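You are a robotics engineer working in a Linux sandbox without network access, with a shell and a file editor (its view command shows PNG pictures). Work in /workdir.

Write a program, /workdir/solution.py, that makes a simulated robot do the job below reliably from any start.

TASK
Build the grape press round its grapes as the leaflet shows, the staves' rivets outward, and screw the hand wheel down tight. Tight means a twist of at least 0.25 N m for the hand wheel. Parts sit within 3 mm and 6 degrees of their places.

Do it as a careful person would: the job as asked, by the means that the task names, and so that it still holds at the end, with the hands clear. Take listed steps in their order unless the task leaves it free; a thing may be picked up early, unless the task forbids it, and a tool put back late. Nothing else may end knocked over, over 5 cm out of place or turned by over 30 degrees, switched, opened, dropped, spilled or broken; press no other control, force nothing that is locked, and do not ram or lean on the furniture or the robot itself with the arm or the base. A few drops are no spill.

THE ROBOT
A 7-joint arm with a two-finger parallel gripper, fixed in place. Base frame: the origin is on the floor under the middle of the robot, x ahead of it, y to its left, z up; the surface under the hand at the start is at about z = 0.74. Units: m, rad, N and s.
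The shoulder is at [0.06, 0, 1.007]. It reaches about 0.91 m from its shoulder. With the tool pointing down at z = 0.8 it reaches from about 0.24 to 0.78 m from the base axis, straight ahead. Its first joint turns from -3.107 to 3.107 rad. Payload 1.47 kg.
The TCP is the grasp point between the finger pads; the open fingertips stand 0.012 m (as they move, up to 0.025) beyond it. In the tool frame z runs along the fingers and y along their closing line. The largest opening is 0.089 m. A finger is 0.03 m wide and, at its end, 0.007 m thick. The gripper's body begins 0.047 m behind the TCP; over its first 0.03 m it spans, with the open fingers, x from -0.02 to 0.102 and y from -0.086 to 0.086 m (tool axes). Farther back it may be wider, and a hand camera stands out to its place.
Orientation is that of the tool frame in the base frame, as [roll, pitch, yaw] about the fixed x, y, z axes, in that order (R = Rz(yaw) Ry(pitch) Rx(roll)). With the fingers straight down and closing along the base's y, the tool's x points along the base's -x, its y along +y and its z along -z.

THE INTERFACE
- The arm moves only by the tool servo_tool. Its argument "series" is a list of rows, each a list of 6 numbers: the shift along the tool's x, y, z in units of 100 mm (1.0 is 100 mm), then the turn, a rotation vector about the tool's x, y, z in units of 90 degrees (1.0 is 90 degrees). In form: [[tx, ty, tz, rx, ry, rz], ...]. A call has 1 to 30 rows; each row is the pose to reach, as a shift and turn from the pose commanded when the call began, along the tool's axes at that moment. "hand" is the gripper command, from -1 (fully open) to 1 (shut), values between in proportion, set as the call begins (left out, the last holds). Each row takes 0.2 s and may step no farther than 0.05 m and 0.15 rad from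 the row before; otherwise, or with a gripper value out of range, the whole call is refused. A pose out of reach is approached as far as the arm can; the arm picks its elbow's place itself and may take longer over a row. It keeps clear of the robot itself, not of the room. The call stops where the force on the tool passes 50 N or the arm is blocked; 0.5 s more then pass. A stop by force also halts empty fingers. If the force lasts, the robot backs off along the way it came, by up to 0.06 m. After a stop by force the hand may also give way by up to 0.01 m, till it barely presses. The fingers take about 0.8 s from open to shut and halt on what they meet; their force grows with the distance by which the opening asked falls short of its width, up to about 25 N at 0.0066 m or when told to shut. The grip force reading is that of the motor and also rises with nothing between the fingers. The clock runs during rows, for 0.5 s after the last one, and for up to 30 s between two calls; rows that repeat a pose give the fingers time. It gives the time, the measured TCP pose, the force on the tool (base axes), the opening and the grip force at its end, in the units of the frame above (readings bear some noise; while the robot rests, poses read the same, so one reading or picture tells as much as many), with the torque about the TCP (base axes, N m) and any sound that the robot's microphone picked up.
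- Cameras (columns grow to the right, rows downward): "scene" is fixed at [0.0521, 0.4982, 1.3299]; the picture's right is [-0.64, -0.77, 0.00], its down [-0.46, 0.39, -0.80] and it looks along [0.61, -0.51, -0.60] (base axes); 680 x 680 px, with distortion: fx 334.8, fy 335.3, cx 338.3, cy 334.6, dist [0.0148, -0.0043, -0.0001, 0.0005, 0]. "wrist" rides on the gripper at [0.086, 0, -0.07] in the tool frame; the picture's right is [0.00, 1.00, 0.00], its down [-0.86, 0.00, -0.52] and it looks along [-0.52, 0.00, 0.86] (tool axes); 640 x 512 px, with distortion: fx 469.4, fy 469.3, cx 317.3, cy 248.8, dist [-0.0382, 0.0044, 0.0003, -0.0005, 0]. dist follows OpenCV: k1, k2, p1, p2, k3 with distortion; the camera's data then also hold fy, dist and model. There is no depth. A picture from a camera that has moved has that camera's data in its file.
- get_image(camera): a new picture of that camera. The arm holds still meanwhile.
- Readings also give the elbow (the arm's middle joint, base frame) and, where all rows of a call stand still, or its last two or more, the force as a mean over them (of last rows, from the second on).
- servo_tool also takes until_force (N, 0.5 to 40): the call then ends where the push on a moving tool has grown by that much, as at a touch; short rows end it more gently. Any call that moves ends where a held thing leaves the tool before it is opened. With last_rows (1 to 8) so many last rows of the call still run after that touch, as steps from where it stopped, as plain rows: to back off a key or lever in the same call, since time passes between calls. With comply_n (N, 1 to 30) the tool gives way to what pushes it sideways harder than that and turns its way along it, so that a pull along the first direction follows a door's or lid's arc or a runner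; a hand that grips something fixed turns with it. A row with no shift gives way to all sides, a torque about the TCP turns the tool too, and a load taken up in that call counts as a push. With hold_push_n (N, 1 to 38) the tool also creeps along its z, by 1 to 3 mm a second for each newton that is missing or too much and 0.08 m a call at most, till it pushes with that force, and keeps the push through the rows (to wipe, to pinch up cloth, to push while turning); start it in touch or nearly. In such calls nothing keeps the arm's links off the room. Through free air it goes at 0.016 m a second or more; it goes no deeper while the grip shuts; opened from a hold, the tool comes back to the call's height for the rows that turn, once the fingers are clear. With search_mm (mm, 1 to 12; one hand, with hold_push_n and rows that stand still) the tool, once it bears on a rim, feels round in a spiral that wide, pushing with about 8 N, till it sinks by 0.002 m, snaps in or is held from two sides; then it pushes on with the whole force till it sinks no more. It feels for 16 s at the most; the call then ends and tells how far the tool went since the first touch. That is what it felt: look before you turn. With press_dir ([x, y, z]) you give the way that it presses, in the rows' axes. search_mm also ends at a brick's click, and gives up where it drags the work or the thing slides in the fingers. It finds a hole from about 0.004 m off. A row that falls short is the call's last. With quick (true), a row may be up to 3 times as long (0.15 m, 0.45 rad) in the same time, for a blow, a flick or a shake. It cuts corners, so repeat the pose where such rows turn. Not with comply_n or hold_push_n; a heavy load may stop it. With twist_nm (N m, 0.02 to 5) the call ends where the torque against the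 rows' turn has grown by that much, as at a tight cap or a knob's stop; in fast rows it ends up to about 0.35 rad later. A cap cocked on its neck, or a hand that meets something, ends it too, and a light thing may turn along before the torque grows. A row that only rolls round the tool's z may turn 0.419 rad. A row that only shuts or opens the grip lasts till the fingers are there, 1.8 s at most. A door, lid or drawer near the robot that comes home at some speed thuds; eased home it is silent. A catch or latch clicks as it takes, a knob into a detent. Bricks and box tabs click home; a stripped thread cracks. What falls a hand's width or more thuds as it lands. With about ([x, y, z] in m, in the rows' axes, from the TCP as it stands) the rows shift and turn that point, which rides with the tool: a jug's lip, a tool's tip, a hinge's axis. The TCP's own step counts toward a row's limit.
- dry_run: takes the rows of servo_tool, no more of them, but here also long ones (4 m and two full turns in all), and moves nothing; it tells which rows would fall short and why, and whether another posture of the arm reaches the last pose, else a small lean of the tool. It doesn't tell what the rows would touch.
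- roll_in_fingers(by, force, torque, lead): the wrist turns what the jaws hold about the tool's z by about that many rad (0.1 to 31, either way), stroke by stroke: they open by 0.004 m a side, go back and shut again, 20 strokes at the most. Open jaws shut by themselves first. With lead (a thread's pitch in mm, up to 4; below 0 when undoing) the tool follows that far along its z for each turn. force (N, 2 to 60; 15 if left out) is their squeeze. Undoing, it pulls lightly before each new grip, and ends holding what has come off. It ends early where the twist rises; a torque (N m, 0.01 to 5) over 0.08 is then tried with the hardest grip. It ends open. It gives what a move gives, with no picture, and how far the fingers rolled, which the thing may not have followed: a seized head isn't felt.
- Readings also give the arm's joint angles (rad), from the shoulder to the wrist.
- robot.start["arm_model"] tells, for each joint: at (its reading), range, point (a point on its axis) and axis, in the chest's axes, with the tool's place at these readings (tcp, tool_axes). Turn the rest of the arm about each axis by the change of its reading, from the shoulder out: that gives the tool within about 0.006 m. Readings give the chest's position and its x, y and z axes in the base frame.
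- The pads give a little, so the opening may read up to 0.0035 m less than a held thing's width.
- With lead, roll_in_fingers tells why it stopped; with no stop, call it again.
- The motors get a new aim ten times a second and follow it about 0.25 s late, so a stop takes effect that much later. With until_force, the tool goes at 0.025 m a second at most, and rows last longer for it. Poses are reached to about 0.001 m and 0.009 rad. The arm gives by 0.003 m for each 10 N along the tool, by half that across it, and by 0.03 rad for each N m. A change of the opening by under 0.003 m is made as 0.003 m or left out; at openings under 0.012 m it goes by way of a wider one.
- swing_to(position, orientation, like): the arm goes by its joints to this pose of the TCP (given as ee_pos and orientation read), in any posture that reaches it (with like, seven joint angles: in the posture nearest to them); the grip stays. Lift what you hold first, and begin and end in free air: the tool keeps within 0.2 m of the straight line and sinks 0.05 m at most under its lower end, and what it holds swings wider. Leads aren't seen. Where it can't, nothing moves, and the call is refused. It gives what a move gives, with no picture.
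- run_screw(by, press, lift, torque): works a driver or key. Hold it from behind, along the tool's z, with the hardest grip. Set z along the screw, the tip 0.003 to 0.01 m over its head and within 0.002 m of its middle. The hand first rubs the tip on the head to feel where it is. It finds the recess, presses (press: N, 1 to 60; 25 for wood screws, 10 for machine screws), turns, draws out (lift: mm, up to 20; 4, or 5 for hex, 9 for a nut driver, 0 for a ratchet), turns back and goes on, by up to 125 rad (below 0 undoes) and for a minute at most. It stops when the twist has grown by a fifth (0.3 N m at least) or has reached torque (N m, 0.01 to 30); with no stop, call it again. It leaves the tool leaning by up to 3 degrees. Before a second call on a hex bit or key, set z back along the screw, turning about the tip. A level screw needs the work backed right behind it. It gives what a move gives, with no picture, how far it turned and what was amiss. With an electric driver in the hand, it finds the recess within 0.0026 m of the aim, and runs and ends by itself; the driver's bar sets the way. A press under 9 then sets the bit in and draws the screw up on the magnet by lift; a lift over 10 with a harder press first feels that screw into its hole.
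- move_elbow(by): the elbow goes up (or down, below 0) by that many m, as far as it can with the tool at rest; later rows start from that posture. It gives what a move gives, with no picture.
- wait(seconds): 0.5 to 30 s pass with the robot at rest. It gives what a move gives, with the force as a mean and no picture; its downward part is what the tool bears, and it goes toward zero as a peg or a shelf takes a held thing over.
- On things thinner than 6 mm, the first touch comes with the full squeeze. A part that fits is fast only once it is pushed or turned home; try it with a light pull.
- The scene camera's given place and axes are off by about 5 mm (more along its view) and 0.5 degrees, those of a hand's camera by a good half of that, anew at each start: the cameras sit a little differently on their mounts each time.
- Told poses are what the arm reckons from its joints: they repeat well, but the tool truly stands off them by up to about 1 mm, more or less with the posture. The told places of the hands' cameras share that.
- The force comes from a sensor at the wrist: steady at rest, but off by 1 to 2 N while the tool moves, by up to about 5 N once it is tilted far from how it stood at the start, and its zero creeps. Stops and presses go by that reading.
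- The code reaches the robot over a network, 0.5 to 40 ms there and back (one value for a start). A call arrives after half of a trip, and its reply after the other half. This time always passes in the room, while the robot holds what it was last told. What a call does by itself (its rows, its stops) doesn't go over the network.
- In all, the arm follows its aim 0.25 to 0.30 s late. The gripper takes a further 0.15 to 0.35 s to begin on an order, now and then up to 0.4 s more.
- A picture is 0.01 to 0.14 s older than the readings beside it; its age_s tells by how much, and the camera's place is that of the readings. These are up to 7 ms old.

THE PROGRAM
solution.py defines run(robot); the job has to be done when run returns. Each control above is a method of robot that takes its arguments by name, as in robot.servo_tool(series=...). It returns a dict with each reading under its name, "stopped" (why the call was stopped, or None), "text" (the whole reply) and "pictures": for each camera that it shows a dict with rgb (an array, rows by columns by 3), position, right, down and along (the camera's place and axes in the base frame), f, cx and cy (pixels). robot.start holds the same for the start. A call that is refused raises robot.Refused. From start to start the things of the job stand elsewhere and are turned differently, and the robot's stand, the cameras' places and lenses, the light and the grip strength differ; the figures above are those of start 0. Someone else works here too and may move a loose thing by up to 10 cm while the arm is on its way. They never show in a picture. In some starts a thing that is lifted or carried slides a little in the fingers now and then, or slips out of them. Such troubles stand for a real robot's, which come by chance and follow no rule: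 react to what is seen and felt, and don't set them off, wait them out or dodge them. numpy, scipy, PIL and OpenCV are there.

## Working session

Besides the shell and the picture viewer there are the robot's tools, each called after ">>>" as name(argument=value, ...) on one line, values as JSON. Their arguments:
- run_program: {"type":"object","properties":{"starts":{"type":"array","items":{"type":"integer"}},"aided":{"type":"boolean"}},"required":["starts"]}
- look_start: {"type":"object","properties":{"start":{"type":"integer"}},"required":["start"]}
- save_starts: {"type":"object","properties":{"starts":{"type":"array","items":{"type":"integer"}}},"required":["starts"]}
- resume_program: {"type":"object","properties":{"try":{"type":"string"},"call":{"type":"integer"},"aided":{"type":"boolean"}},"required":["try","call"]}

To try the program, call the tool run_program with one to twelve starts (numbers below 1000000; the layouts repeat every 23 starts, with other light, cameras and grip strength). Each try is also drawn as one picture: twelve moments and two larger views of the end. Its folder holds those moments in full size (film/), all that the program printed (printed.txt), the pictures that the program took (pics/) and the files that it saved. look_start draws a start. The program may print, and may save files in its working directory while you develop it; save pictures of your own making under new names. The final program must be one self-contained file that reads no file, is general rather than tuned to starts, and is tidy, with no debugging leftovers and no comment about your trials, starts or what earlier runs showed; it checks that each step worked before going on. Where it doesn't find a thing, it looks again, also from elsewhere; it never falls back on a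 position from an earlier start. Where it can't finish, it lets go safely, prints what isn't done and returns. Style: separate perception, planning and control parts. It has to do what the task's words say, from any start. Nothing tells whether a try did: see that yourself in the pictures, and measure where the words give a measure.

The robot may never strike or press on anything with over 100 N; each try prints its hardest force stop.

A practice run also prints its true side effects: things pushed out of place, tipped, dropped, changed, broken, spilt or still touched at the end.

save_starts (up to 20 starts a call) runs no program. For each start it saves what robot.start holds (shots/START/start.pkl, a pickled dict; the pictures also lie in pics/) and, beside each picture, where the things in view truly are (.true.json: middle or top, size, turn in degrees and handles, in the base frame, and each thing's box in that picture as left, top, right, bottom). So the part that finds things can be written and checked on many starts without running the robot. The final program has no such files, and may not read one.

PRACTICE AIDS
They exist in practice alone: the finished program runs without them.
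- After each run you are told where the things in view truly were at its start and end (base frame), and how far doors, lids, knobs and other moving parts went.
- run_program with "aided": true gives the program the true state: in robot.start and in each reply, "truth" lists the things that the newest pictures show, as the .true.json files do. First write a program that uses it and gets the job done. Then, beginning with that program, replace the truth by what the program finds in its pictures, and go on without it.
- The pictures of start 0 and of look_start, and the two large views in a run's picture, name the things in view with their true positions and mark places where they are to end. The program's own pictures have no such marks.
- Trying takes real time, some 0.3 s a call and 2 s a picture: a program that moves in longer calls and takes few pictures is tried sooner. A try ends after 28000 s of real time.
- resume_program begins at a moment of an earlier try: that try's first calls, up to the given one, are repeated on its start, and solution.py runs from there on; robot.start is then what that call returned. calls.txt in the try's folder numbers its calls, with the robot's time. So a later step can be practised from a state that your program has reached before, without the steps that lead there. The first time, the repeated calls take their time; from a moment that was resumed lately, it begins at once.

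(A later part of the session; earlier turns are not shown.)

```bash
cd /workdir && cat src/a_geometry.py src/b_parts.py
```

```text
"""Builds the grape press: staves, hoop, half plates, blocks, washer and hand wheel."""
from dataclasses import dataclass, replace
from functools import cached_property, lru_cache
from itertools import islice, product

import cv2
import numpy as np
from scipy.spatial import ConvexHull
from scipy.spatial.transform import Rotation

MM = 0.001
UP = np.array([0.0, 0.0, 1.0])


# ======================================================================================
# Geometry
# ======================================================================================

def turn(vector):
    return Rotation.from_rotvec(vector).as_matrix()


def turn_vector(matrix):
    return Rotation.from_matrix(matrix).as_rotvec()


def wrap(angle, period=2 * np.pi):
    return (angle + period / 2) % period - period / 2


def heading(angle):
    return np.array([np.cos(angle), np.sin(angle), 0.0])


def unit(vectors):
    return vectors / np.maximum(np.linalg.norm(vectors, axis=-1, keepdims=True), 1e-12)


class Pose:
    """A rigid transform: axes R (as columns) and origin p."""

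    def __init__(self, p=(0, 0, 0), R=None):
        self.p = np.array(p, float)
        self.R = np.eye(3) if R is None else np.array(R, float)

    @staticmethod
    def flat(x, y, z, yaw=0.0):
        return Pose((x, y, z), turn(UP * yaw))

    @staticmethod
    def twist(six):
        return Pose(six[:3], turn(six[3:]))

    def __mul__(self, other):
        return Pose(self.R @ other.p + self.p, self.R @ other.R)

    def __call__(self, points):
        return np.asarray(points, float) @ self.R.T + self.p

    def inverse(self):
        return Pose(-self.R.T @ self.p, self.R.T)

    def shifted(self, shift):
        return Pose(self.p + shift, self.R)

    def raised(self, height):
        return self.shifted(UP * height)

    @property
    def yaw(self):
        return float(np.arctan2(self.R[1, 0], self.R[0, 0]))

    @property
    def tilt(self):
        return float(np.arccos(min(1.0, abs(self.R[2, 2]))))


def nudged(pose, pivot, six):
    """The pose, shifted and turned about a pivot along the axes of the outer frame."""
    return Pose(pivot) * Pose.twist(six) * Pose(-pivot) * pose


def near(pose, other, distance, angle):
    return (np.linalg.norm(pose.p - other.p) < distance
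            and np.linalg.norm(turn_vector(pose.R @ other.R.T)) < angle)


def circle(radius, count=36, centre=(0, 0), phase=0.0):
    angles = phase + np.arange(count) * 2 * np.pi / count
    return np.column_stack([np.cos(angles), np.sin(angles)]) * radius + centre


def rectangle(x0, x1, y0, y1):
    return np.array([[x0, y0], [x1, y0], [x1, y1], [x0, y1]], float)


def turned(outline, angle):
    return outline @ turn(UP * angle)[:2, :2].T


def level(outline, z):
    return np.column_stack([outline, np.full(len(outline), z)])


class Solid:
    """A convex body, given by its corners."""

    def __init__(self, corners, colour=None):
        hull = ConvexHull(corners)
        _, first = np.unique(hull.equations.round(5), axis=0, return_index=True)
        self.corners = np.asarray(corners, float)[hull.vertices]
        self.planes = hull.equations[first]
        self.colour = colour

    def distance(self, points):
        """Distance to the farthest face plane; negative inside."""
        return (self.planes[:, :3] @ np.atleast_2d(points).T + self.planes[:, 3:]).max(axis=0)

    def hides(self, points, eye, margin):
        """Whether the sight lines from eye to points cross the body, grown by margin."""
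        at_eye = self.planes[:, :3] @ eye + self.planes[:, 3] - margin
        slope = (points - eye) @ self.planes[:, :3].T
        crossing = -at_eye / np.where(np.abs(slope) < 1e-12, 1e-12, slope)
        enter = np.where(slope < 0, crossing, 0.0).max(axis=1)
        leave = np.where(slope >= 0, crossing, 1.0).min(axis=1)
        return enter < np.minimum(leave, 1.0)


class Shape:
    """A thing in its own frame: coloured convex bodies, and points along its edges.

    Its measures are given in millimetres and kept in metres. What is added takes the colour
    that is set at the time, and covers what was added before when seen from above."""

    def __init__(self, colour=None):
        self.colour = colour
        self.solids = []
        self.edges = np.zeros((0, 4, 3))      # point, direction, normals of the two faces
        self.edge_colours = np.zeros(0, object)

    def add_edge(self, a, b, normal_a, normal_b, spacing=3):
        a, b = np.array(a) * MM, np.array(b) * MM
        count = max(1, int(np.linalg.norm(b - a) / (spacing * MM)))
        rows = [[a + (b - a) * (k + 0.5) / count, unit(b - a), normal_a, normal_b]
                for k in range(count)]
        self.edges = np.concatenate([self.edges, np.array(rows, float)])
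        self.edge_colours = np.append(self.edge_colours, [self.colour] * count)

    def add_rim(self, outline, z, facing=1):
        """The edge of a level face; the outline runs anticlockwise round the material."""
        for a, b in zip(outline, np.roll(outline, -1, axis=0)):
            self.add_edge([*a, z], [*b, z], UP * facing, unit(np.cross([*(b - a), 0], UP)))

    def add_walls(self, outline, z0, z1):
        """The two rims of an upright wall and the edges between them."""
        self.add_rim(outline, z1)
        self.add_rim(outline, z0, facing=-1)
        steps = np.roll(outline, -1, axis=0) - outline
        normals = unit(np.column_stack([steps[:, 1], -steps[:, 0], np.zeros(len(steps))]))
        for k, corner in enumerate(outline):
            if np.cross(normals[k - 1], normals[k])[2] > 0:
                self.add_edge([*corner, z0], [*corner, z1], normals[k - 1], normals[k])

    def add_hull(self, *corners):
        self.solids.append(Solid(np.vstack(corners) * MM, self.colour))

    def add_body(self, outline, z0, z1):
        self.add_hull(level(outline, z0), level(outline, z1))

    def add_prism(self, outline, z0, z1):
        self.add_body(outline, z0, z1)
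        self.add_walls(outline, z0, z1)

    def add_shape(self, other, pose):
        edges = other.edges @ pose.R.T
        edges[:, 0] += pose.p
        self.edges = np.concatenate([self.edges, edges])
        self.edge_colours = np.append(self.edge_colours, other.edge_colours)
        self.solids += [Solid(pose(solid.corners), solid.colour) for solid in other.solids]

    @cached_property
    def corners(self):
        return np.vstack([solid.corners for solid in self.solids])

    @cached_property
    def middle(self):
        return (self.corners.min(axis=0) + self.corners.max(axis=0)) / 2

    @cached_property
    def half_size(self):
        return np.ptp(self.corners, axis=0) / 2

    @cached_property
    def radius(self):
        return float(np.linalg.norm(self.corners - self.middle, axis=1).max())

    @lru_cache(maxsize=None)
    def surface(self, spacing):
        """Points all over the bodies' faces."""
        points = []
        for solid in self.solids:
            for a, b, c in solid.corners[ConvexHull(solid.corners).simplices]:
                count = int(np.linalg.norm([b - a, c - b, a - c], axis=1).max() / spacing) + 1
                u, v = np.array(np.triu_indices(count + 1))[..., None] / count
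                points.append(a + u * (b - a) + (1 - v) * (c - a))
        points = np.vstack(points)
        _, first = np.unique(np.round(points / spacing), axis=0, return_index=True)
        return np.vstack([self.corners, points[first]])

    def hides(self, points, eye, margin):
        return np.any([solid.hides(points, eye, margin) for solid in self.solids], axis=0)

    def distance(self, points):
        return np.min([solid.distance(points) for solid in self.solids], axis=0)


# ======================================================================================
# The parts, their places in the leaflet, and the gripper
# ======================================================================================

TABLE = 0.74
FULL_OPENING = 88.7 * MM
SOCKETS = [Pose((*heading(k * np.pi / 6)[:2] * 69 * MM, 36 * MM), turn(UP * k * np.pi / 6))
           for k in range(12)]
RACK_SLOTS = tuple(Pose((x * MM, y * MM, 12 * MM)) for y in (-29, 29) for x in (-50, 0, 50))


def press_shape():
    """The base with its grapes; the spout points along -x."""
    shape = Shape("red")
    for angle in (0, 2 * np.pi / 3, -2 * np.pi / 3):
        shape.add_body(turned(rectangle(85, 118, -12, 12), angle), 0, 5)
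    shape.add_body(rectangle(-135, -100, -5, 5), 20, 35)
    shape.add_hull(level(circle(95), 20), level(circle(108), 40), level(circle(108), 50.6))
    shape.add_rim(circle(108.1, 120), 50.6)
    shape.colour = "ivory"
    ring = circle(81 / np.cos(np.pi / 12), 12, phase=np.pi / 12)
    shape.add_body(ring, 40, 58.8)
    shape.add_rim(ring, 58.8)
    shape.colour = "purple"
    shape.add_body(circle(55, 18), 58.8, 105.5)
    shape.colour = "steel"
    shape.add_body(circle(6, 12), 105.5, 198)
    return shape


def stave_shape():
    """The rivet is on the +x side, under the shoulder."""
    shape = Shape("oak")
    body, neck = rectangle(-7, 7, -13, 13), rectangle(-7, 2.5, -13, 13)
    top = rectangle(-7, -1.5, -10, 10)
    shape.add_body(body, 0, 80)
    shape.add_hull(level(neck, 78), level(neck, 101), level(top, 110))
    shape.add_rim(body, 0, facing=-1)
    shape.add_rim(top, 110)
    for side in (-1, 1):
        for x, z0, z1 in ((-7, 0, 101), (7, 0, 80), (2.5, 81, 101)):
            shape.add_edge((x, 13 * side, z0), (x, 13 * side, z1), (np.sign(x), 0, 0), (0, side, 0))
        shape.add_edge((3, 13 * side, 80), (7, 13 * side, 80), UP, (0, side, 0), spacing=1)
    return shape


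def rack_shape(slots=()):
    """A rack with staves in the given slots."""
    shape = Shape("dark wood")
    shape.add_prism(rectangle(-71, 71, -51, 51), 0, 12)
    for slot in RACK_SLOTS:
        shape.add_body(rectangle(-12.5, 12.5, -18.5, 18.5) + slot.p[:2] / MM, 12, 27)
    for slot in slots:
        shape.add_shape(STAVE.shape, slot)
    return shape


def on_board(outline, depth):
    """Points of the leaflet's board, which leans back along +x."""
    across, up = outline.T
    return np.column_stack([up * 0.5 + depth * 0.866, -across, up * 0.866 - depth * 0.5])


def leaflet_shape():
    shape, board = Shape(), rectangle(-210, 210, 0, 300)
    shape.add_body(rectangle(0, 190, -210, 210), 0, 4)
    shape.add_hull(on_board(board, 0), on_board(board, 4), on_board(board[2:], 4) * (1, 1, 0))
    return shape


def prints_shape():
    """The two lower rows of the leaflet's pictures."""
    shape = Shape("print")
    patches = [circle(28, 12, (x, 50)) for x in (-100, 100)]
    patches += [rectangle(x - 33, x + 33, 100, 127) for x in (-150, -50, 50, 150)]
    for patch in patches:
        shape.add_hull(on_board(patch, 0), on_board(patch, 1))
    return shape


def hoop_shape():
    """The lugs lie along x."""
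    shape = Shape("red")
    outer, inner = circle(77.7, 24), circle(73.7, 24)
    for k in range(24):
        shape.add_body(np.vstack([outer[[k - 1, k]], inner[[k - 1, k]]]), 0, 16)
    for z, facing in ((16, 1), (0, -1)):
        shape.add_rim(circle(77.5, 96), z, facing)
        shape.add_rim(circle(73.5, 96)[::-1], z, facing)
    for angle in (0, np.pi):
        shape.add_prism(turned(rectangle(76, 96, -7, 7), angle), 0, 16)
    return shape


def plate_shape():
    """The straight edge lies along y, the knob on +x."""
    shape = Shape("pale wood")
    angles = np.linspace(-1.55, 1.55, 31)
    bow = np.column_stack([np.cos(angles), np.sin(angles)]) * 59.5
    notch = np.array([[1.2, 8.4], [8.6, 8.4], [8.6, -8.4], [1.2, -8.4]])
    shape.add_body(np.vstack([bow[16:], notch[:2]])[2:], 0, 16)
    shape.add_body(np.vstack([bow[:15], notch[2:]])[np.r_[:13, 15, 16]], 0, 16)
    shape.add_body(np.vstack([bow[2:-2], notch[1:3]]), 0, 16)
    shape.add_walls(np.vstack([bow, notch]), 0, 16)
    shape.add_body(circle(8, 12, (32, 0)), 16, 37)
    return shape


def plain_shape(colour, outline, height, hole=0):
    shape = Shape(colour)
    shape.add_prism(outline, 0, height)
    if hole:
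        shape.add_rim(circle(hole, 16)[::-1], height)
        shape.add_rim(circle(hole, 16)[::-1], 0, facing=-1)
    return shape


def wheel_shape():
    shape = Shape("red")
    lobes = circle(1, 48) * (25.2 + 2 * np.cos(np.arange(48) * np.pi / 4))[:, None]
    shape.add_body(circle(24.2, 24), 0, 20.5)
    shape.add_rim(lobes, 20.5)
    shape.add_rim(lobes, 0, facing=-1)
    shape.add_body(circle(12, 12), 20.5, 24.5)
    shape.add_rim(circle(6.4, 16)[::-1], 24.5)
    return shape


class Pinch:
    """Where the pads can take a part (millimetres): their lowest point and their closing line.

    It serves while the part's axis `up` points upward."""

    def __init__(self, point, closing, width, up=UP, cost=0.0, skews=(0,)):
        self.pose = Pose(np.array(point) * MM, np.column_stack([np.cross(closing, up), closing, up]))
        self.width, self.cost, self.skews = width * MM, cost, skews


def round_pinches(point, width, cost=0.0):
    return [Pinch(point, heading(k * np.pi / 12), width, cost=cost) for k in range(12)]


class Kind:
    """A sort of thing. It looks the same after each of `folds` turns about its z axis."""

    def __init__(self, name, shape, folds, pinches=(), colours=None):
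        self.name, self.shape, self.folds, self.pinches = name, shape, folds, pinches
        self.colours = colours or [shape.colour]


X, Y = np.eye(3)[:2]
SKEWS = (0, 0.35, -0.35, 0.7, -0.7)       # a block turns to the pads as they close

PRESS = Kind("press", press_shape(), 1, colours=["red", "purple"])
LEAFLET = Kind("leaflet", leaflet_shape(), 1)
PRINTS = Kind("leaflet's pictures", prints_shape(), 1)
RACK = Kind("rack", rack_shape(), 2)
STAVE = Kind("stave", stave_shape(), 1,
             [Pinch((-2.25, 0, 85), X, 9.5), Pinch((-2.25, 0, 91), X, 9.5, cost=0.6)])
HOOP = Kind("hoop", hoop_shape(), 2,
            [Pinch(heading(angle) * 74.7 + UP * 2.5, heading(angle), 5.5)
             for angle in np.radians([*range(30, 151, 15), *range(210, 331, 15)])])
PLATE = Kind("half plate", plate_shape(), 1,
             round_pinches((32, 0, 19), 16) + round_pinches((32, 0, 24), 16, cost=0.5))
BLOCK = Kind("dark block", plain_shape("dark wood", rectangle(-44, 44, -12, 12), 24), 2,
             [Pinch((0, 0, 4), Y, 24, skews=SKEWS)]
             + [Pinch((x, 0, 12), Y, 24, cost=0.5) for x in (-23.5, 23.5)])
BRIDGE = Kind("cross block", plain_shape("pale wood", rectangle(-42, 42, -18, 18), 22, 7.5), 2,
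              [Pinch((0, 0, 4), Y, 36, skews=SKEWS)]
              + [Pinch((x, 0, 4), Y, 36, cost=1.0) for x in (-20, 20)])
WASHER = Kind("washer", plain_shape("brass", circle(17.2, 32), 15, 6.8), 24,
              round_pinches((0, 0, 3), 34))
WHEEL = Kind("hand wheel", wheel_shape(), 6, round_pinches((0, 0, 3), 52))


@lru_cache(maxsize=None)
def stocked_rack(slots):
    return Kind("rack", rack_shape(slots), 1, colours=["dark wood", "oak"])


@dataclass
class Step:
    """A step of the leaflet: parts of one kind and their places in the press's frame."""
    kind: Kind
    places: list
    entry: float = 0.0        # height over its place at which the part meets what guides it
    drop: float = 0.0         # how far it may sink by itself once it is let go
    lean: float = 1.0         # how far the tool may lean as it sets the part


def on_axis(z, yaw=0.0, x=0):
    return Pose.flat(x * MM, 0, z * MM, yaw)


STEPS = [
    Step(STAVE, SOCKETS, entry=23 * MM, drop=12 * MM),
    Step(HOOP, [on_axis(116, np.pi / 2)], entry=30 * MM, drop=33 * MM, lean=0.25),
    Step(PLATE, [on_axis(105.5, side * np.pi / 2) for side in (1, -1)], entry=41 * MM),
    Step(BLOCK, [on_axis(121.5, np.pi / 2, x) for x in (25, -25)], drop=15 * MM, lean=0.05),
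    Step(BRIDGE, [on_axis(145.5)], entry=52.5 * MM, lean=0.55),
    Step(WASHER, [on_axis(167.5)], entry=30.5 * MM, lean=0.55),
    Step(WHEEL, [on_axis(182.5)], entry=15.5 * MM, lean=0.01),
]


class Thing:
    """One thing in the room. A stave in its rack knows the rack and its slot there."""

    def __init__(self, kind, pose, rack=None, slot=None):
        self.kind, self.pose, self.rack, self.slot = kind, pose, rack, slot
        self.built_in = False

    @property
    def shape(self):
        return self.kind.shape

    @property
    def middle(self):
        return self.pose(self.shape.middle)


def fingertip(opening):
    """How far the fingertips stand beyond the TCP; the fingers swing on links."""
    return np.sqrt((55 * MM) ** 2 - (opening / 2 - 9 * MM) ** 2) - 30 * MM


@lru_cache(maxsize=None)
def finger_shape(opening_mm):
    """Both fingers in the tool frame."""
    shape, half, tip = Shape(), opening_mm / 2, fingertip(opening_mm * MM) / MM
    for side in (-1, 1):
        def section(thickness, z):
            return level(rectangle(-15, 15, side * half, side * (half + thickness)), z)
        shape.add_hull(section(7, tip), section(7, tip - 20))
        shape.add_hull(section(7, tip - 12), section(14, tip - 22), section(20, tip - 38),
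                       section(20, tip - 61))
    return shape


@lru_cache(maxsize=None)
def gripper_points(opening_mm):
    """Points all over the fingers, their links, the body and the camera, in the tool frame."""
    body, half, tip = Shape(), opening_mm / 2, fingertip(opening_mm * MM) / MM
    for side in (-1, 1):
        body.add_hull(level(rectangle(-15, 15, side * half, side * (half + 20)), tip - 38),
                      level(rectangle(-15, 15, side * half, side * (half + 42)), tip - 61),
                      level(rectangle(-15, 15, side * 10, side * max(half + 30, 48)), -77))
    body.add_body(rectangle(-20, 20, -45, 45), -77, -47)
    body.add_body(rectangle(20, 102, -25, 25), -100, -47)
    body.add_body(rectangle(-42, 42, -55, 55), -150, -77)
    return np.vstack([finger_shape(opening_mm).surface(3 * MM), body.surface(8 * MM)])


@lru_cache(maxsize=500)
def bounds(shape, pose):
    """The lower and upper corners of an upright box round the shape."""
    corners = pose(shape.corners)
    return corners.min(axis=0), corners.max(axis=0)
```

```bash
cd /workdir && cat src/c_perception.py src/d_kinematics.py
```

```text
# ======================================================================================
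# Perception: pictures
# ======================================================================================

# Each colour as ranges of hue (degrees), saturation and log brightness against the bare table.
COLOURS = {
    "purple": ((14, 60), (0.15, 9), (-9, 9)),
    "red": ((-18, 12), (0.25, 9), (-9, 9)),
    "dark wood": ((-45, -20), (0.13, 0.47), (-9, 0.1)),
    "oak": ((-62, -41), (0.22, 9), (-9, 9)),
    "pale wood": ((-66, -42), (0.18, 0.62), (-9, 9)),
    "brass": ((-100, -66), (0.2, 9), (-9, 9)),
    "ivory": ((-999, 999), (-1, 0.2), (-0.7, 9)),
    "print": ((-999, 999), (0.16, 9), (-9, 9)),
}


def within(values, limits, softness):
    """1 well inside the limits, 0 well outside, a ramp between."""
    return np.clip(np.minimum(values - limits[0], limits[1] - values) / softness + 0.5, 0, 1)


def table_colour(pictures):
    """The colour of the bare table, which fills most of the pictures."""
    pixels = np.vstack([cv2.resize(picture["rgb"], (80, 64), interpolation=cv2.INTER_AREA)[:38]
                        for picture in pictures]).reshape(-1, 3).astype(float)
    return np.median(pixels[np.ptp(np.log(pixels + 5), axis=1) < 0.25], axis=0)


def fill_hull(image, pixels, value):
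    hull = cv2.convexHull(np.round(np.clip(pixels, -2000, 2000) * 8).astype(np.int32))
    cv2.fillConvexPoly(image, hull, value, shift=3)


class View:
    """A picture of the wrist camera, free of distortion and colour cast."""

    def __init__(self, picture, white, mount, tool, opening):
        self.lens = np.array([[picture["f"], 0, picture["cx"]],
                              [0, picture["fy"], picture["cy"]], [0, 0, 1.0]])
        axes = np.column_stack([picture["right"], picture["down"], picture["along"]])
        self.told = Pose(picture["position"], turn(turn_vector(axes)))
        self.camera = self.told * mount
        self.tool = tool
        self.fingers = finger_shape(round(opening / MM))
        self.size = np.array(picture["rgb"].shape[1::-1])
        maps = cv2.initUndistortRectifyMap(self.lens, np.array(picture["dist"], float), None,
                                           self.lens, tuple(self.size.tolist()), cv2.CV_32FC1)
        rgb = (picture["rgb"] / white).astype(np.float32)
        self.rgb = cv2.remap(rgb, *maps, cv2.INTER_CUBIC, borderMode=cv2.BORDER_REPLICATE)
        self.shares = {}

    @cached_property
    def tones(self):
        """Hue, saturation and log brightness of each pixel."""
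        red, green, blue = cv2.split(np.log(cv2.GaussianBlur(self.rgb, (0, 0), 1).clip(0) + 0.03))
        return (np.degrees(np.arctan2(blue - green, red - green)),
                np.hypot(blue - green, red - green), green)

    @cached_property
    def contrast(self):
        """Brightness and two colour differences, for finding edges."""
        mixing = np.array([[0.3, 0.6, 0.1], [1.5, -1.5, 0], [0, -1.5, 1.5]], np.float32)
        return cv2.GaussianBlur(self.rgb @ mixing.T, (0, 0), 0.6)

    def share(self, colour):
        """How well each pixel matches the colour, from 0 to 1."""
        if colour not in self.shares:
            ramps = map(within, self.tones, COLOURS[colour], (8, 0.08, 0.3))
            self.shares[colour] = np.prod(list(ramps), axis=0).astype(np.float32)
        return self.shares[colour]

    def project(self, points, camera=None):
        seen = (camera or self.camera).inverse()(points) @ self.lens.T
        return seen[:, :2] / np.maximum(seen[:, 2:], 5 * MM)

    def frames(self, points, border=4):
        pixels = self.project(points)
        return np.all((pixels > border) & (pixels < self.size - border), axis=1)

    def shows(self, points, things):
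        """Which points lie in the picture, with neither a finger nor a thing before them."""
        shown = self.frames(points)
        for shape, pose, margin in [(self.fingers, self.tool, 1 * MM)] + [
                (thing.shape, thing.pose, -0.4 * MM) for thing in things]:
            local = pose.inverse()
            shown[shown] = ~shape.hides(local(points[shown]), local(self.camera.p), margin)
        return shown

    def sample(self, image, points):
        return cv2.remap(image, np.float32(self.project(points)[None]), None, cv2.INTER_LINEAR)[0]

    def uncovered(self, things):
        """1 where the picture shows neither the fingers nor one of the things."""
        mask = np.ones(self.size[::-1], np.uint8)
        for shape, pose in [(self.fingers, self.tool)] + [(t.shape, t.pose) for t in things]:
            for solid in shape.solids:
                fill_hull(mask, self.project(pose(solid.corners)), 0)
        return cv2.erode(mask, np.ones((5, 5), np.uint8)).astype(np.float32)

    def from_above(self, image, corner, cell, size):
        """The image laid on the level plane through corner; columns run along x, rows along y."""
        plane = np.column_stack([(cell, 0, 0), (0, cell, 0), corner - self.camera.p])
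        return cv2.warpPerspective(image, self.lens @ self.camera.R.T @ plane, tuple(size),
                                   flags=cv2.INTER_LINEAR | cv2.WARP_INVERSE_MAP)


# ======================================================================================
# Perception: finding a thing by its coloured silhouette
# ======================================================================================

class Finder:
    """Looks for things in some views, leaving out what the known things cover."""

    def __init__(self, views, known):
        self.views = views
        self.masks = [view.uncovered(known) for view in views]

    def near(self, kind, guess, reach, swings):
        """The best score and pose within reach of a guess, turned by one of the swings."""
        shape, middle = kind.shape, guess(kind.shape.middle)
        cell = max(1.5 * MM, shape.radius / 45, reach / 25)
        steps = int(reach / cell)
        poses = [nudged(guess, middle, (0, 0, 0, 0, 0, swing)) for swing in swings]
        agreement, sight = np.stack([self.votes(view, mask, kind, poses, middle, cell, steps)
                                     for view, mask in zip(self.views, self.masks)], axis=1)
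        scores = agreement.sum(axis=0) / (sight.sum(axis=0) + 0.05)
        scores *= np.clip(sight.max(axis=0) / 0.7, 0, 1)
        best, row, column = np.unravel_index(scores.argmax(), scores.shape)
        shift = np.array([column - steps, row - steps, 0]) * cell
        return float(scores.max()), poses[best].shifted(shift)

    @staticmethod
    def votes(view, mask, kind, poses, middle, cell, steps):
        """For each pose and shift: the colours' agreement, and the share that is in sight."""
        eye, solids = view.camera.p, kind.shape.solids
        rays = np.array([pose(kind.shape.corners) for pose in poses]) - eye
        votes = np.zeros((2, len(poses), 2 * steps + 1, 2 * steps + 1), np.float32)
        if rays[..., 2].max() > -0.03 or not view.frames(middle[None], -60)[0]:
            return votes
        shadows = (eye + rays * ((middle[2] - eye[2]) / rays[..., 2:]))[..., :2]
        low = shadows.min(axis=(0, 1)) - 4 * cell
        size = ((shadows.max(axis=(0, 1)) - low) / cell).astype(int) + 5
        patch = (np.r_[low - steps * cell, middle[2]], cell, (size + 2 * steps).tolist())
        sight = view.from_above(mask, *patch)
        signs = {colour: view.from_above(view.share(colour), *patch) * 2 * sight - sight
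                 for colour in kind.colours}
        cuts = np.cumsum([len(solid.corners) for solid in solids])
        for k, shadow in enumerate((shadows - low) / cell):
            labels = np.zeros(size[::-1], np.uint8)
            for solid, corners in zip(solids, np.split(shadow, cuts)):
                fill_hull(labels, corners, (kind.colours + [solid.colour]).index(solid.colour) + 1)
            for label, colour in enumerate(kind.colours, 1):
                inside = (labels == label).astype(np.float32)
                around = cv2.dilate(inside, np.ones((7, 7), np.uint8)) - inside
                inside, around = inside / (inside.sum() + 1), around / (around.sum() + 1)
                votes[0, k] += cv2.matchTemplate(signs[colour], inside - around, cv2.TM_CCORR)
                votes[1, k] += cv2.matchTemplate(sight, inside + around, cv2.TM_CCORR)
        return votes / (2 * len(kind.colours))

    def coloured_spots(self, kind, tile):
        """The middles of those tiles of the table that show something of the kind's colour."""
        corner, cell = np.array([0.15, -0.85, TABLE + kind.shape.middle[2]]), 5 * MM
        patch = (corner, cell, (170, 340))
        colour, sight = np.sum([[view.from_above(view.share(kind.colours[-1]) * mask, *patch),
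                                 view.from_above(mask, *patch)]
                                for view, mask in zip(self.views, self.masks)], axis=0)
        stride = round(tile / cell)
        area = cv2.boxFilter(np.float32(colour > 0.6 * sight + 0.1), -1, (stride, stride),
                             normalize=False) * cell ** 2
        area = cv2.dilate(area, np.ones((round(kind.shape.radius / cell),) * 2, np.uint8))
        return [corner + np.array([column, row, 0]) * stride * cell
                for row, column in np.argwhere(area[::stride, ::stride] > (14 * MM) ** 2)]

    def anywhere(self, kind, yaws=None, tile=0.12):
        """Scores and poses, best first, of such things as stand somewhere on the table."""
        if yaws is None:
            yaws = np.arange(0, 2 * np.pi / kind.folds - 0.01, np.pi / 12)
        rough = [self.near(kind, Pose((*(spot - kind.shape.middle)[:2], TABLE)), tile * 0.6, yaws)
                 for spot in self.coloured_spots(kind, tile)]
        return distinct(kind, [self.near(kind, pose, 20 * MM, np.linspace(-0.2, 0.2, 9))
                               for _, pose in distinct(kind, rough)[:4]])


def distinct(kind, finds):
    """The finds, best first, without the poorer ones at the same place."""
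    kept = []
    for score, pose in sorted(finds, key=lambda find: -find[0]):
        if all(np.linalg.norm(pose(kind.shape.middle) - other(kind.shape.middle))
               > kind.shape.radius / 2 for _, other in kept):
            kept.append((score, pose))
    return kept


# ======================================================================================
# Perception: fitting a thing's edges
# ======================================================================================

def match_edges(view, camera, shape, pose, index, reach):
    """Where the picture shows the edge points: indices, pixels, normals and weights."""
    points, along, face_a, face_b = (shape.edges[index] @ pose.R.T).transpose(1, 0, 2)
    points = points + pose.p
    sight = unit(camera.p - points)
    facing_a, facing_b = np.sum(face_a * sight, axis=1), np.sum(face_b * sight, axis=1)
    crease = np.minimum(facing_a, facing_b) > 0
    a_first = np.where(crease, face_a[:, 2] > face_b[:, 2], facing_a > facing_b)[:, None]
    outward = np.where(a_first, 1, -1) * (face_b - face_a)
    pixels = view.project(points, camera)
    tangents = unit(view.project(points + along * 1e-4, camera) - pixels)
    normals = tangents[:, ::-1] * (1, -1)
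    beyond = np.where(a_first, face_a, face_b)
    outward = outward - beyond * np.sum(outward * beyond, axis=1, keepdims=True)
    normals *= np.sign(np.sum(normals * (view.project(points + outward * 1e-4, camera) - pixels),
                              axis=1, keepdims=True))
    offsets = np.arange(-reach - 2.5, reach + 2.6, 0.5)
    lines = pixels[:, None] + offsets[:, None] * normals[:, None]

    def profile(image):
        return np.mean([cv2.remap(image, np.float32(lines + side * tangents[:, None]), None,
                                  cv2.INTER_LINEAR) for side in (-1.5, 0, 1.5)], axis=0)

    share = np.zeros(lines.shape[:2])
    for colour in set(shape.edge_colours[index]):
        chosen = shape.edge_colours[index] == colour
        share[chosen] = profile(view.share(colour))[chosen]
    contrast = profile(view.contrast)
    change = contrast[:, 5:-3] - contrast[:, 3:-5]
    strength = np.linalg.norm(change, axis=2)
    inner, outer = share[:, :-10], share[:, 10:]
    sharp = (np.abs(face_a[:, 2] - face_b[:, 2]) > 0.5)[:, None]
    fitting = np.where(crease[:, None], sharp * (change[:, 1:-1, 0] < 0) * (0.5 + outer / 2),
                       1 - 0.85 * outer) * inner
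    before, at, after = strength[:, :-2], strength[:, 1:-1], strength[:, 2:]
    offsets = offsets[5:-5]
    merit = fitting * np.sqrt(at) * (at >= after) * (at > before)
    best = np.arange(len(index)), np.argmax(merit * np.exp(-(offsets / reach) ** 2 / 2), axis=1)
    bend = np.minimum(before[best] - 2 * at[best] + after[best], -1e-6)
    found = offsets[best[1]] + np.clip((before[best] - after[best]) / bend / 4, -0.5, 0.5)
    weights = np.clip(merit[best] / 0.3 - 0.15, 0, 1) * (np.maximum(facing_a, facing_b) > 0.05)
    return index, pixels + normals * found[:, None], normals, weights


def fit_edges(views, kind, others, model, spreads, reaches):
    """Fits the parameters of model(x) -> (thing's pose, correction of the camera).

    They start at 0 with the given spreads. Returns them, and the share of edges that fit."""
    shape, x = kind.shape, np.zeros(len(spreads))
    first = Thing(kind, model(x)[0])
    indices = [np.flatnonzero(view.shows(first.pose(shape.edges[:, 0]), others + [first]))
               for view in views]
    shown = [(view, index) for view, index in zip(views, indices) if len(index)]
    if not shown:
        return x, 0.0

    def misses(x):
        pose, correction = model(x)
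        return np.concatenate([
            np.sum((view.project(pose(shape.edges[index, 0]), view.camera * correction) - pixels)
                   * normals, axis=1) for (view, _), (index, pixels, normals, _) in zip(shown, matches)])

    for reach in reaches:
        pose, correction = model(x)
        matches = [match_edges(view, view.camera * correction, shape, pose, index, reach)
                   for view, index in shown]
        weights = np.concatenate([match[3] for match in matches])
        miss = misses(x)
        slopes = np.column_stack([(misses(x + step) - miss) / 0.01
                                  for step in np.diag(spreads) * 0.01])
        start, scaled = x / spreads, x / spreads
        for _ in range(6):
            rest = miss + slopes @ (scaled - start)
            trust = 0.25 * weights / (1 + (rest / max(0.7, reach / 4)) ** 2)
            scaled = scaled - np.linalg.solve(slopes.T * trust @ slopes + np.eye(len(x)),
                                              slopes.T @ (trust * rest) + scaled)
        x = scaled * spreads
    return x, float(np.sum(weights * (np.abs(misses(x)) < 1.2)) / max(np.sum(weights > 0), 20))


def refine(views, thing, others, spread=(5 * MM, 5 * MM, 0, 0, 0, 0.1), reaches=(8, 5, 3, 2)):
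    """The thing's pose by its edges, and how well they fit."""
    def model(x):
        return nudged(thing.pose, thing.middle, x), Pose()

    x, fit = fit_edges(views, thing.kind, others, model, np.array(spread) + 1e-9, reaches)
    return model(x)[0], fit


def hold_seen(view, kind, hold, width):
    """The tool in the frame of the thing that it holds, and how well the edges fit."""
    def model(x):
        return view.tool * nudged(hold.inverse(), UP * (fingertip(width) - 10 * MM), x), Pose()

    spreads = np.array([3 * MM, 0.4 * MM, 3 * MM, 0.01, 0.08, 0.01])
    x, fit = fit_edges([view], kind, [], model, spreads, (24, 16, 10, 6, 4, 3))
    return model(x)[0].inverse() * view.tool, fit


def calibrate(views, press, others):
    """The press's pose and the camera's true seat, from views all round the press."""
    def model(x):
        return press.pose * Pose.flat(x[0], x[1], 0, x[2]), Pose.twist(x[3:])

    spreads = np.array([10 * MM, 10 * MM, 0.1] + [3 * MM] * 3 + [0.01] * 3)
    x, fit = fit_edges(views, press.kind, others, model, spreads, (14, 10, 7, 5, 3, 2, 2))
    return *model(x), fit


# ======================================================================================
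# Perception: small marks that tell which way round a thing stands
# ======================================================================================

def spout_and_feet_seen(views, pose):
    """How red it is where a press at this pose has its spout and its feet."""
    foot = level(rectangle(104, 114, -8, 8), 5)
    marks = [foot @ turn(UP * k * 2 * np.pi / 3) for k in range(3)]
    marks.append(np.array([(-120, 0, 30), (-124, 0, 30), (-128, 0, 30)]))
    cover, total = [Thing(PRESS, pose.raised(-6 * MM))], 0.0
    for mark in marks:
        points = pose(mark * MM)
        reds = np.concatenate([view.sample(view.share("red"), points)[view.shows(points, cover)]
                               for view in views])
        total += reds.sum() / (len(reds) + 1)
    return total


def rivets_seen(views, staves, others):
    """How much greyer than the wood beside them the places of the staves' rivets are."""
    total = weight = 0.0
    for view in views:
        for stave in staves:
            points = stave.pose(np.array([(7, 0, 69), (7, -8, 69), (7, 8, 69)]) * MM)
            facing = unit(view.camera.p - points[0]) @ stave.pose.R[:, 0]
            if facing > 0.2 and view.shows(points, others + staves).all():
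                rivet, *wood = view.sample(view.tones[1], points)
                total += facing * (min(wood) - rivet)
                weight += facing
    return total / (weight + 0.2)


# ======================================================================================
# Planning: the arm's reach
# ======================================================================================

SHOULDER = np.array([0.06, 0.0, 0.0])
CAMERA_MOUNT = Pose((0.0863, 0.0, -0.0706),
                    np.column_stack([(0, 1, 0), (-0.856, 0, -0.517), (-0.517, 0, 0.856)]))


def tool_axes(bearing, pitch=0.0):
    """Fingers down, the camera on the side of bearing; pitch swings the fingers that way."""
    down = np.column_stack([heading(bearing), heading(bearing - np.pi / 2), -UP])
    return down @ turn((0, pitch, 0))


def azimuth(point):
    return float(np.arctan2(point[1] - SHOULDER[1], point[0] - SHOULDER[0]))


def to_polar(pose):
    """A tool pose as azimuth, radius, height, two leans and the wrist's roll."""
    angle = azimuth(pose.p)
    axes = turn(-UP * angle) @ pose.R
    lean = unit(np.cross(-UP, axes[:, 2])) * np.arccos(np.clip(-axes[2, 2], -1, 1))
    roll = Pose(R=turn(-lean) @ axes).yaw
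    return np.array([angle, np.hypot(*(pose.p - SHOULDER)[:2]), pose.p[2], *lean[:2], roll])


def from_polar(polar):
    angle, radius, height, lean_x, lean_y, roll = polar
    return Pose(SHOULDER + heading(angle) * radius + UP * height,
                turn(UP * angle) @ turn((lean_x, lean_y, 0)) @ tool_axes(roll))


def shares(rows, eased):
    """How much of a way is done after each row; eased, it starts and ends gently."""
    count = int(np.ceil(max(rows * (1.5 if eased else 1), 1)))
    done = np.arange(1, count + 1) / count
    return done * done * (3 - 2 * done) if eased else done


def straight(start, goal, step, eased=False):
    """Poses along a straight line, without the first."""
    shift, swing = goal.p - start.p, turn_vector(goal.R @ start.R.T)
    rows = max(np.linalg.norm(shift) / step, np.linalg.norm(swing) / 0.13)
    return [Pose(start.p + shift * s, turn(swing * s) @ start.R) for s in shares(rows, eased)]


def arc(start, goal, step, eased=False):
    """Poses round the robot's axis, so that the wrist never rolls through its stop."""
    first, last = to_polar(start), to_polar(goal)
    change = last - first
    length = np.linalg.norm(change[:3] * (max(first[1], last[1]), 1, 1))
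    swing = abs(change[0] + change[5]) + np.linalg.norm(change[3:5]) * (1 + abs(change[0]))
    return [from_polar(first + change * s)
            for s in shares(max(length / step, swing / 0.135), eased)]


def lean_of(tool):
    return float(np.arccos(np.clip(-tool.R[2, 2], -1, 1)))


def roll_of(tool):
    return abs(to_polar(tool)[5])


class Kinematics:
    """The arm's joints, with the elbow kept up."""

    MOVING = [0, 1, 3, 4, 5, 6]
    SPARE_REACH = 6 * MM
    LARGEST_ROLL = 2.65
    LINK_RADIUS = 65 * MM

    def __init__(self, start):
        model = start["arm_model"]
        chest = Pose(start["chest position"], np.array(start["chest axes"]).T)
        self.zero = np.array(model["at"])
        self.points = chest(model["point"])
        self.axes = unit(np.array(model["axis"]) @ chest.R.T)
        self.tool = chest * Pose(model["tcp"], np.array(model["tool_axes"]).T)
        self.low, self.high = (np.array(model["range"]) + (0.1, -0.1)).T

    def forward(self, joints):
        """The tool's pose, and a point on each joint's axis with that axis."""
        link, points, axes = Pose(), [], []
        turns = turn(self.axes * (joints - self.zero)[:, None])
        for point, axis, rotation in zip(self.points, self.axes, turns):
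            points.append(link(point))
            axes.append(link.R @ axis)
            link = link * Pose(point - rotation @ point, rotation)
        return link * self.tool, np.array(points), np.array(axes)

    def links(self, joints):
        """Middles of balls that fill the wrist and the forearm."""
        tool, points, axes = self.forward(joints)
        wrist = tool([(0, 0, -0.17), (0, 0, -0.21), (0, 0, -0.25)])
        return np.vstack([wrist, points[5] - np.outer(np.arange(0, 0.3, 0.04), axes[4])])

    def solve(self, pose):
        """Joint angles that reach the pose with a little to spare, or None."""
        polar = to_polar(pose)
        if abs(polar[5]) > self.LARGEST_ROLL:
            return None
        goal = pose.shifted(heading(polar[0]) * self.SPARE_REACH)
        joints = np.array([polar[0], 0.3, 0.0, 1.5, 0.0, 1.0, -polar[5]])
        weights = np.array([1, 1, 1, 0.3, 0.3, 0.3])
        for _ in range(25):
            tool, points, axes = self.forward(joints)
            error = np.r_[goal.p - tool.p, turn_vector(goal.R @ tool.R.T)] * weights
            if np.linalg.norm(error) < 0.5 * MM:
                return joints
            jacobian = (np.hstack([np.cross(axes, tool.p - points), axes])[self.MOVING] * weights).T
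            change = jacobian.T @ np.linalg.solve(jacobian @ jacobian.T + 1e-4 * np.eye(6), error)
            joints[self.MOVING] += change * min(1.0, 0.4 / np.abs(change).max())
            joints = np.clip(joints, self.low, self.high)
        return None
```

```bash
cd /workdir && cat src/e_planning.py src/f_control.py
```

```text
# ======================================================================================
# Planning: grips, places and paths
# ======================================================================================

class Room:
    """What is known to stand on the table."""

    def __init__(self):
        self.things = []
        self.press = None
        self.table = None             # a patch of the table on which things were seen to stand

    def add(self, kind, pose, **details):
        self.things.append(Thing(kind, pose, **details))
        return self.things[-1]

    def without(self, *left_out):
        return [thing for thing in self.things if thing not in left_out]

    def loose(self, kind):
        return [thing for thing in self.things if thing.kind is kind and not thing.built_in]

    def staves_in(self, rack):
        return [thing for thing in self.things if thing.rack is rack]

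    def mark_table(self):
        corners = np.vstack([thing.pose(thing.shape.corners)[:, :2] for thing in self.things])
        self.table = Solid(np.vstack([level(corners, 0), level(corners, 2)]))

    def clearance(self, points, limit, ignored=()):
        """How far the points are from the nearest thing, up to limit."""
        things = self.without(*ignored)
        boxes = np.array([bounds(thing.shape, thing.pose) for thing in things]) + [[-limit], [limit]]
        rows = np.ascontiguousarray(points.T)
        met = np.all((boxes[:, 0] < rows.max(axis=1)) & (boxes[:, 1] > rows.min(axis=1)), axis=1)
        for k in np.flatnonzero(met):
            near = points[np.all((rows > boxes[k, 0, :, None]) & (rows < boxes[k, 1, :, None]), axis=0)]
            if len(near):
                limit = min(limit, things[k].shape.distance(things[k].pose.inverse()(near)).min())
        return limit


@dataclass(eq=False)
class Grip:
    """A way to take a thing."""
    thing: Thing
    width: float
    hold: Pose                # the tool in the thing's frame
    tool: Pose = None         # the tool as it takes the thing
    opening: float = 0.0      # of the fingers as they come down
    cost: float = 0.0
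    escape: tuple = (0, 0, 0)     # sideways shift that frees the thing before it is lifted

    @property
    def release(self):
        return max(self.width + 6 * MM, 15 * MM)

    def load(self):
        """Points on the thing, in the tool frame."""
        return self.hold.inverse()(self.thing.shape.surface(4 * MM))


@dataclass(eq=False)
class Move:
    """A grip and where it takes the thing: to a place in the press, or aside onto the table."""
    grip: Grip
    goal: Pose
    place: Pose = None
    drop: float = 0.0

    @property
    def tool(self):
        return (self.goal * self.grip.hold).raised(self.drop)


def leaning_hold(pitch, width):
    """The tool in a pinch's frame, leaning about the closing line, its lowest part at the origin."""
    axes = tool_axes(0, pitch)
    tip = np.array([np.cos(pitch) * np.clip(pitch, -0.8, 0.8), 0, abs(np.sin(pitch))]) * 15 * MM
    return Pose(tip - axes[:, 2] * fingertip(width), axes)


class Planner:
    PITCHES = (0, 0.12, -0.12, 0.24, -0.24, 0.38, -0.38, 0.52, 0.66, 0.8, 0.92)
    LIFT = 40 * MM
    PATH_MARGIN = 10 * MM

    def __init__(self, kinematics, room):
        self.kinematics, self.room = kinematics, room

    def reaches(self, tool):
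        """Whether the arm gets there with its wrist and forearm clear."""
        joints, radius = self.kinematics.solve(tool), self.kinematics.LINK_RADIUS
        if joints is None:
            return False
        balls = self.kinematics.links(joints)
        return balls[:, 2].min() > TABLE + radius and self.room.clearance(balls, radius) >= radius

    def clear(self, points, tools, margin, ignored=()):
        """Whether points that ride with the tool keep off the things at all these poses."""
        return all(self.room.clearance(tool(points), margin, ignored) >= margin for tool in tools)

    def gripper_fits(self, tool, grip, opening, margin):
        """Whether the gripper can come straight down to the pose and work its fingers there."""
        shut, wide = (gripper_points(round(width / MM)) for width in (grip.width, opening))
        column = [tool.raised(height * MM) for height in (0, 10, 25, 45, 70, 100)]
        return (tool(shut)[:, 2].min() > TABLE + 0.5 * MM
                and self.clear(shut, column[:1], margin, [grip.thing])
                and self.clear(wide, column, margin, [grip.thing]))

    # ---- taking a thing

    def grips(self, thing):
        """All ways to take the thing as it lies, whether they can be done or not."""
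        found = []
        for pinch in thing.kind.pinches:
            frame = thing.pose * pinch.pose
            if frame.R[2, 2] < 0.85:
                continue
            for side, pitch, skew in product((0, np.pi), self.PITCHES, pinch.skews):
                hold = pinch.pose * Pose.flat(0, 0, 0, side) * leaning_hold(pitch, pinch.width)
                tool = nudged(thing.pose, frame.p, (0, 0, 0, 0, 0, skew)) * hold
                opening = (pinch.width + 30 * MM * abs(np.sin(skew))) / np.cos(skew) + 18 * MM
                cost = pinch.cost + max(2 * pitch, -4 * pitch) + 3 * abs(skew) + roll_of(tool) ** 2 / 8
                if opening < FULL_OPENING:
                    found.append(Grip(thing, pinch.width, hold, tool, opening, cost))
        return sorted(found, key=lambda grip: grip.cost)

    def can_take(self, grip, margin):
        """Whether the grip can be done; finds the shift that frees a thing under an overhang."""
        if not (self.gripper_fits(grip.tool, grip, grip.opening, margin)
                and self.reaches(grip.tool) and self.reaches(grip.tool.raised(self.LIFT))):
            return False
        if grip.thing.rack:
            return True
        ignored = [grip.thing]
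        carried = np.vstack([grip.load(), gripper_points(round(grip.width / MM))])
        shifts = [np.zeros(3)] + [heading(k * np.pi / 6) * length * MM
                                  for length in (12, 24, 40, 60) for k in range(12)]
        for shift in shifts:
            low = grip.tool.raised(2 * MM)
            slide = [low.shifted(shift * s) for s in (0.25, 0.5, 0.75)]
            rise = [low.shifted(shift).raised(height * MM) for height in range(0, 60, 8)]
            if (self.clear(carried, rise, min(margin, 3 * MM), ignored)
                    and self.clear(carried, slide, 0.0, ignored) and self.reaches(rise[3])):
                grip.escape = shift
                return True
        return False

    # ---- setting it down

    def can_set(self, move, largest_drop=0.0, margin=1.5 * MM):
        """Whether the move can end as planned; finds the least drop that lets the fingers open."""
        for move.drop in np.arange(0, largest_drop + 0.5 * MM, MM):
            if self.gripper_fits(move.tool, move.grip, move.grip.release, margin):
                return self.reaches(move.tool) and self.reaches(move.tool.raised(2 * self.LIFT))
        return False

    def moves_into(self, grips, step, places):
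        """All moves of these grips to the places in the press, the cheapest first."""
        found = []
        for grip, place, fold in product(grips, places, range(step.kind.folds)):
            spin = Pose.flat(0, 0, 0, fold * 2 * np.pi / step.kind.folds)
            move = Move(grip, self.room.press.pose * place * spin, place)
            if lean_of(move.tool) <= step.lean:
                found.append((grip.cost + roll_of(move.tool) ** 2 / 8, move))
        return [move for _, move in sorted(found, key=lambda pair: pair[0])]

    def direct_move(self, thing, step, places, margin):
        takes = lru_cache(maxsize=None)(lambda grip: self.can_take(grip, margin))
        for move in self.moves_into(self.grips(thing), step, places):
            if takes(move.grip) and self.can_set(move, step.drop):
                return move
        return None

    def free_spots(self, thing):
        """Free places on the table within easy reach, the roomy and near ones first."""
        size, found = np.linalg.norm(thing.shape.half_size[:2]), []
        for angle, radius in product(np.arange(-1.1, 1.1, 0.05), np.arange(0.36, 0.66, 0.03)):
            spot = SHOULDER + heading(angle) * radius + UP * TABLE
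            column = spot + np.outer([4, 14, 30, 45, 100], UP) * MM
            room = self.room.clearance(column, size + 60 * MM, [thing]) - size
            if room > 5 * MM and self.room.table.distance(spot)[0] < -size / 2 - 10 * MM:
                found.append((np.linalg.norm(spot - thing.middle) / 8 - room, spot))
        return [spot for _, spot in sorted(found, key=lambda pair: pair[0])]

    def moves_aside(self, grip, spots):
        """Moves that set the gripped thing upright on the table."""
        middle = grip.thing.shape.middle * (1, 1, 0)
        for spot in spots:
            moves = [Move(grip, Pose.flat(*spot, yaw) * Pose(-middle))
                     for yaw in np.arange(12) * np.pi / 6]
            for move in sorted(moves, key=lambda move: roll_of(move.tool)):
                if (self.clear(grip.load(), [move.tool], 5 * MM, [grip.thing])
                        and self.can_set(move, margin=5 * MM)):
                    yield move

    def staging_move(self, thing, step, places, margin):
        """A move to a spot on the table from where the thing can go straight to its place."""
        spots, was = self.free_spots(thing)[:40:4], thing.pose
        grips = (grip for grip in self.grips(thing) if self.can_take(grip, margin))
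        for grip in islice(grips, 4):
            for move in islice(self.moves_aside(grip, spots), 12):
                thing.pose = move.goal
                onward = self.direct_move(thing, step, places, 3 * MM)
                thing.pose = was
                if onward:
                    return move
        return None

    def next_move(self, thing, step, places):
        for margin, plan in product((4 * MM, 1.5 * MM), (self.direct_move, self.staging_move)):
            move = plan(thing, step, places, margin)
            if move:
                return move
        return None

    # ---- getting there

    def lifted(self, tool, height):
        """The pose at that height, drawn in toward the robot as far as its reach needs."""
        for inward in np.arange(0, 0.13, 0.015):
            pose = Pose((*tool.p[:2], height), tool.R).shifted(-heading(azimuth(tool.p)) * inward)
            if self.kinematics.solve(pose) is not None:
                return pose
        return None

    def route(self, start, goal, points, ignored=()):
        """The two corners of the lowest clear path up, over and down, or None."""
        ends = [min(self.room.clearance(end(points), 2 * MM, ignored), 2 * MM) for end in (start, goal)]
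        for height in np.arange(max(start.p[2], goal.p[2]), 1.25, 0.015):
            first = start if height - start.p[2] < MM else self.lifted(start, height)
            last = goal if height - goal.p[2] < MM else self.lifted(goal, height)
            if first is None or last is None:
                return None
            over = arc(first, last, 12 * MM)
            if (self.clear(points, over, self.PATH_MARGIN, ignored)
                    and self.clear(points, straight(start, first, 12 * MM), ends[0] - MM, ignored)
                    and self.clear(points, straight(last, goal, 12 * MM), ends[1] - MM, ignored)
                    and all(self.reaches(pose) for pose in over[2:-1:4])):
                return first, last
        return None

    def hover(self, tool, points, least, ignored=()):
        """The lowest pose, at least so far over this one, that is free all round and above."""
        for height in np.arange(least, 0.2, 5 * MM):
            column = [tool.raised(height + extra * MM) for extra in (0, 20, 40, 60)]
            if self.clear(points, column, self.PATH_MARGIN, ignored):
                return self.lifted(tool, tool.p[2] + height)
        return None

    def viewpoint(self, target, distance, roll=0.0, pitch=0.5):
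        """A pose that aims the camera at the target, as near to that roll and pitch as can be."""
        for share, extra in product((1, 0.6, 0.3, 0), (0, 0.2, -0.2, 0.4, -0.4)):
            tool = Pose(R=tool_axes(azimuth(target) + roll * share, pitch + extra))
            camera = tool * CAMERA_MOUNT
            tool = tool.shifted(target - camera((0, 0, distance)))
            if self.reaches(tool) and self.clear(gripper_points(89), [tool], 15 * MM):
                return tool
        return None


# ======================================================================================
# Control: the arm
# ======================================================================================

class Setback(Exception):
    """A step didn't work; it may be tried again."""


class Slipped(Setback):
    """The part has left the fingers."""


class Arm:
    """Motions of the tool, each reckoned from the pose that the arm reads."""

    def __init__(self, robot):
        self.robot = robot
        self.reading = robot.start
        self.holding = False

    @property
    def pose(self):
        axes = Rotation.from_euler("xyz", self.reading["orientation"]).as_matrix()
        return Pose(self.reading["ee_pos"], axes)

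    @property
    def opening(self):
        return self.reading["grip_width"]

    @property
    def force(self):
        return np.array(self.reading.get("mean force", self.reading["force"]))

    def call(self, control, **arguments):
        """Runs one control and returns why it stopped, or None."""
        try:
            self.reading = getattr(self.robot, control)(**arguments)
        except self.robot.Refused as refusal:
            raise Setback(f"{control} was refused: {refusal}") from None
        stop = self.reading["stopped"]
        if self.holding and ("left the tool" in (stop or "") or self.opening < 2 * MM):
            self.holding = False
            raise Slipped("the part left the fingers")
        return stop

    def follow(self, poses, opening=None, **options):
        """Runs through the poses and returns why it stopped early, or None."""
        if opening is not None:
            options["hand"] = float(np.clip(1 - 2 * opening / FULL_OPENING, -1, 1))
        poses = list(poses)
        while poses:
            origin, rows = self.pose.inverse(), []
            while poses and len(rows) < 30:
                step = origin * poses[0]
                swing = turn_vector(step.R)
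                if rows and np.linalg.norm(swing) > 2.8:
                    break
                rows.append(np.r_[step.p * 10, swing / (np.pi / 2)].tolist())
                target = poses.pop(0)
            stop = self.call("servo_tool", series=rows, **options)
            if not stop and np.linalg.norm(self.pose.p - target.p) > 8 * MM:
                stop = "the pose wasn't reached"
            if stop:
                return stop
        return None

    def travel(self, poses, opening=None):
        """Runs through free air and comes to rest."""
        stop = self.follow(poses + poses[-1:], opening)
        if stop:
            raise Setback(stop)

    @property
    def stride(self):
        return (28 if self.holding else 46) * MM

    def move(self, goal, opening=None):
        self.travel(straight(self.pose, goal, self.stride, self.holding), opening)

    def sweep(self, goal, opening=None):
        self.travel(arc(self.pose, goal, self.stride, self.holding), opening)

    def settle(self, goal, point=(0, 0, 0), within=0.5 * MM):
        """Brings a point that rides with the tool exactly to its place."""
        for _ in range(4):
            error = goal(point) - self.pose(point)
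            if np.linalg.norm(error[:2]) < within and abs(error[2]) < 2 * within:
                return
            self.move(self.pose.shifted(error))

    def touch(self, goal, force, step=4.5 * MM, **options):
        """Moves until the force has grown that much; tells whether it did."""
        return self.follow(straight(self.pose, goal, step), until_force=force, **options) is not None

    def set_fingers(self, opening):
        self.holding = False
        self.follow([self.pose] * 3, opening)

    def swing(self, goal, joints):
        self.call("swing_to", position=goal.p.tolist(), like=joints.tolist(),
                  orientation=Rotation.from_matrix(goal.R).as_euler("xyz").tolist())

    def raise_elbow(self):
        if abs(self.reading["joint angles"][2]) > 0.6:
            self.call("move_elbow", by=0.2)

    def picture(self):
        return self.robot.get_image(camera="wrist")["pictures"]["wrist"]
```

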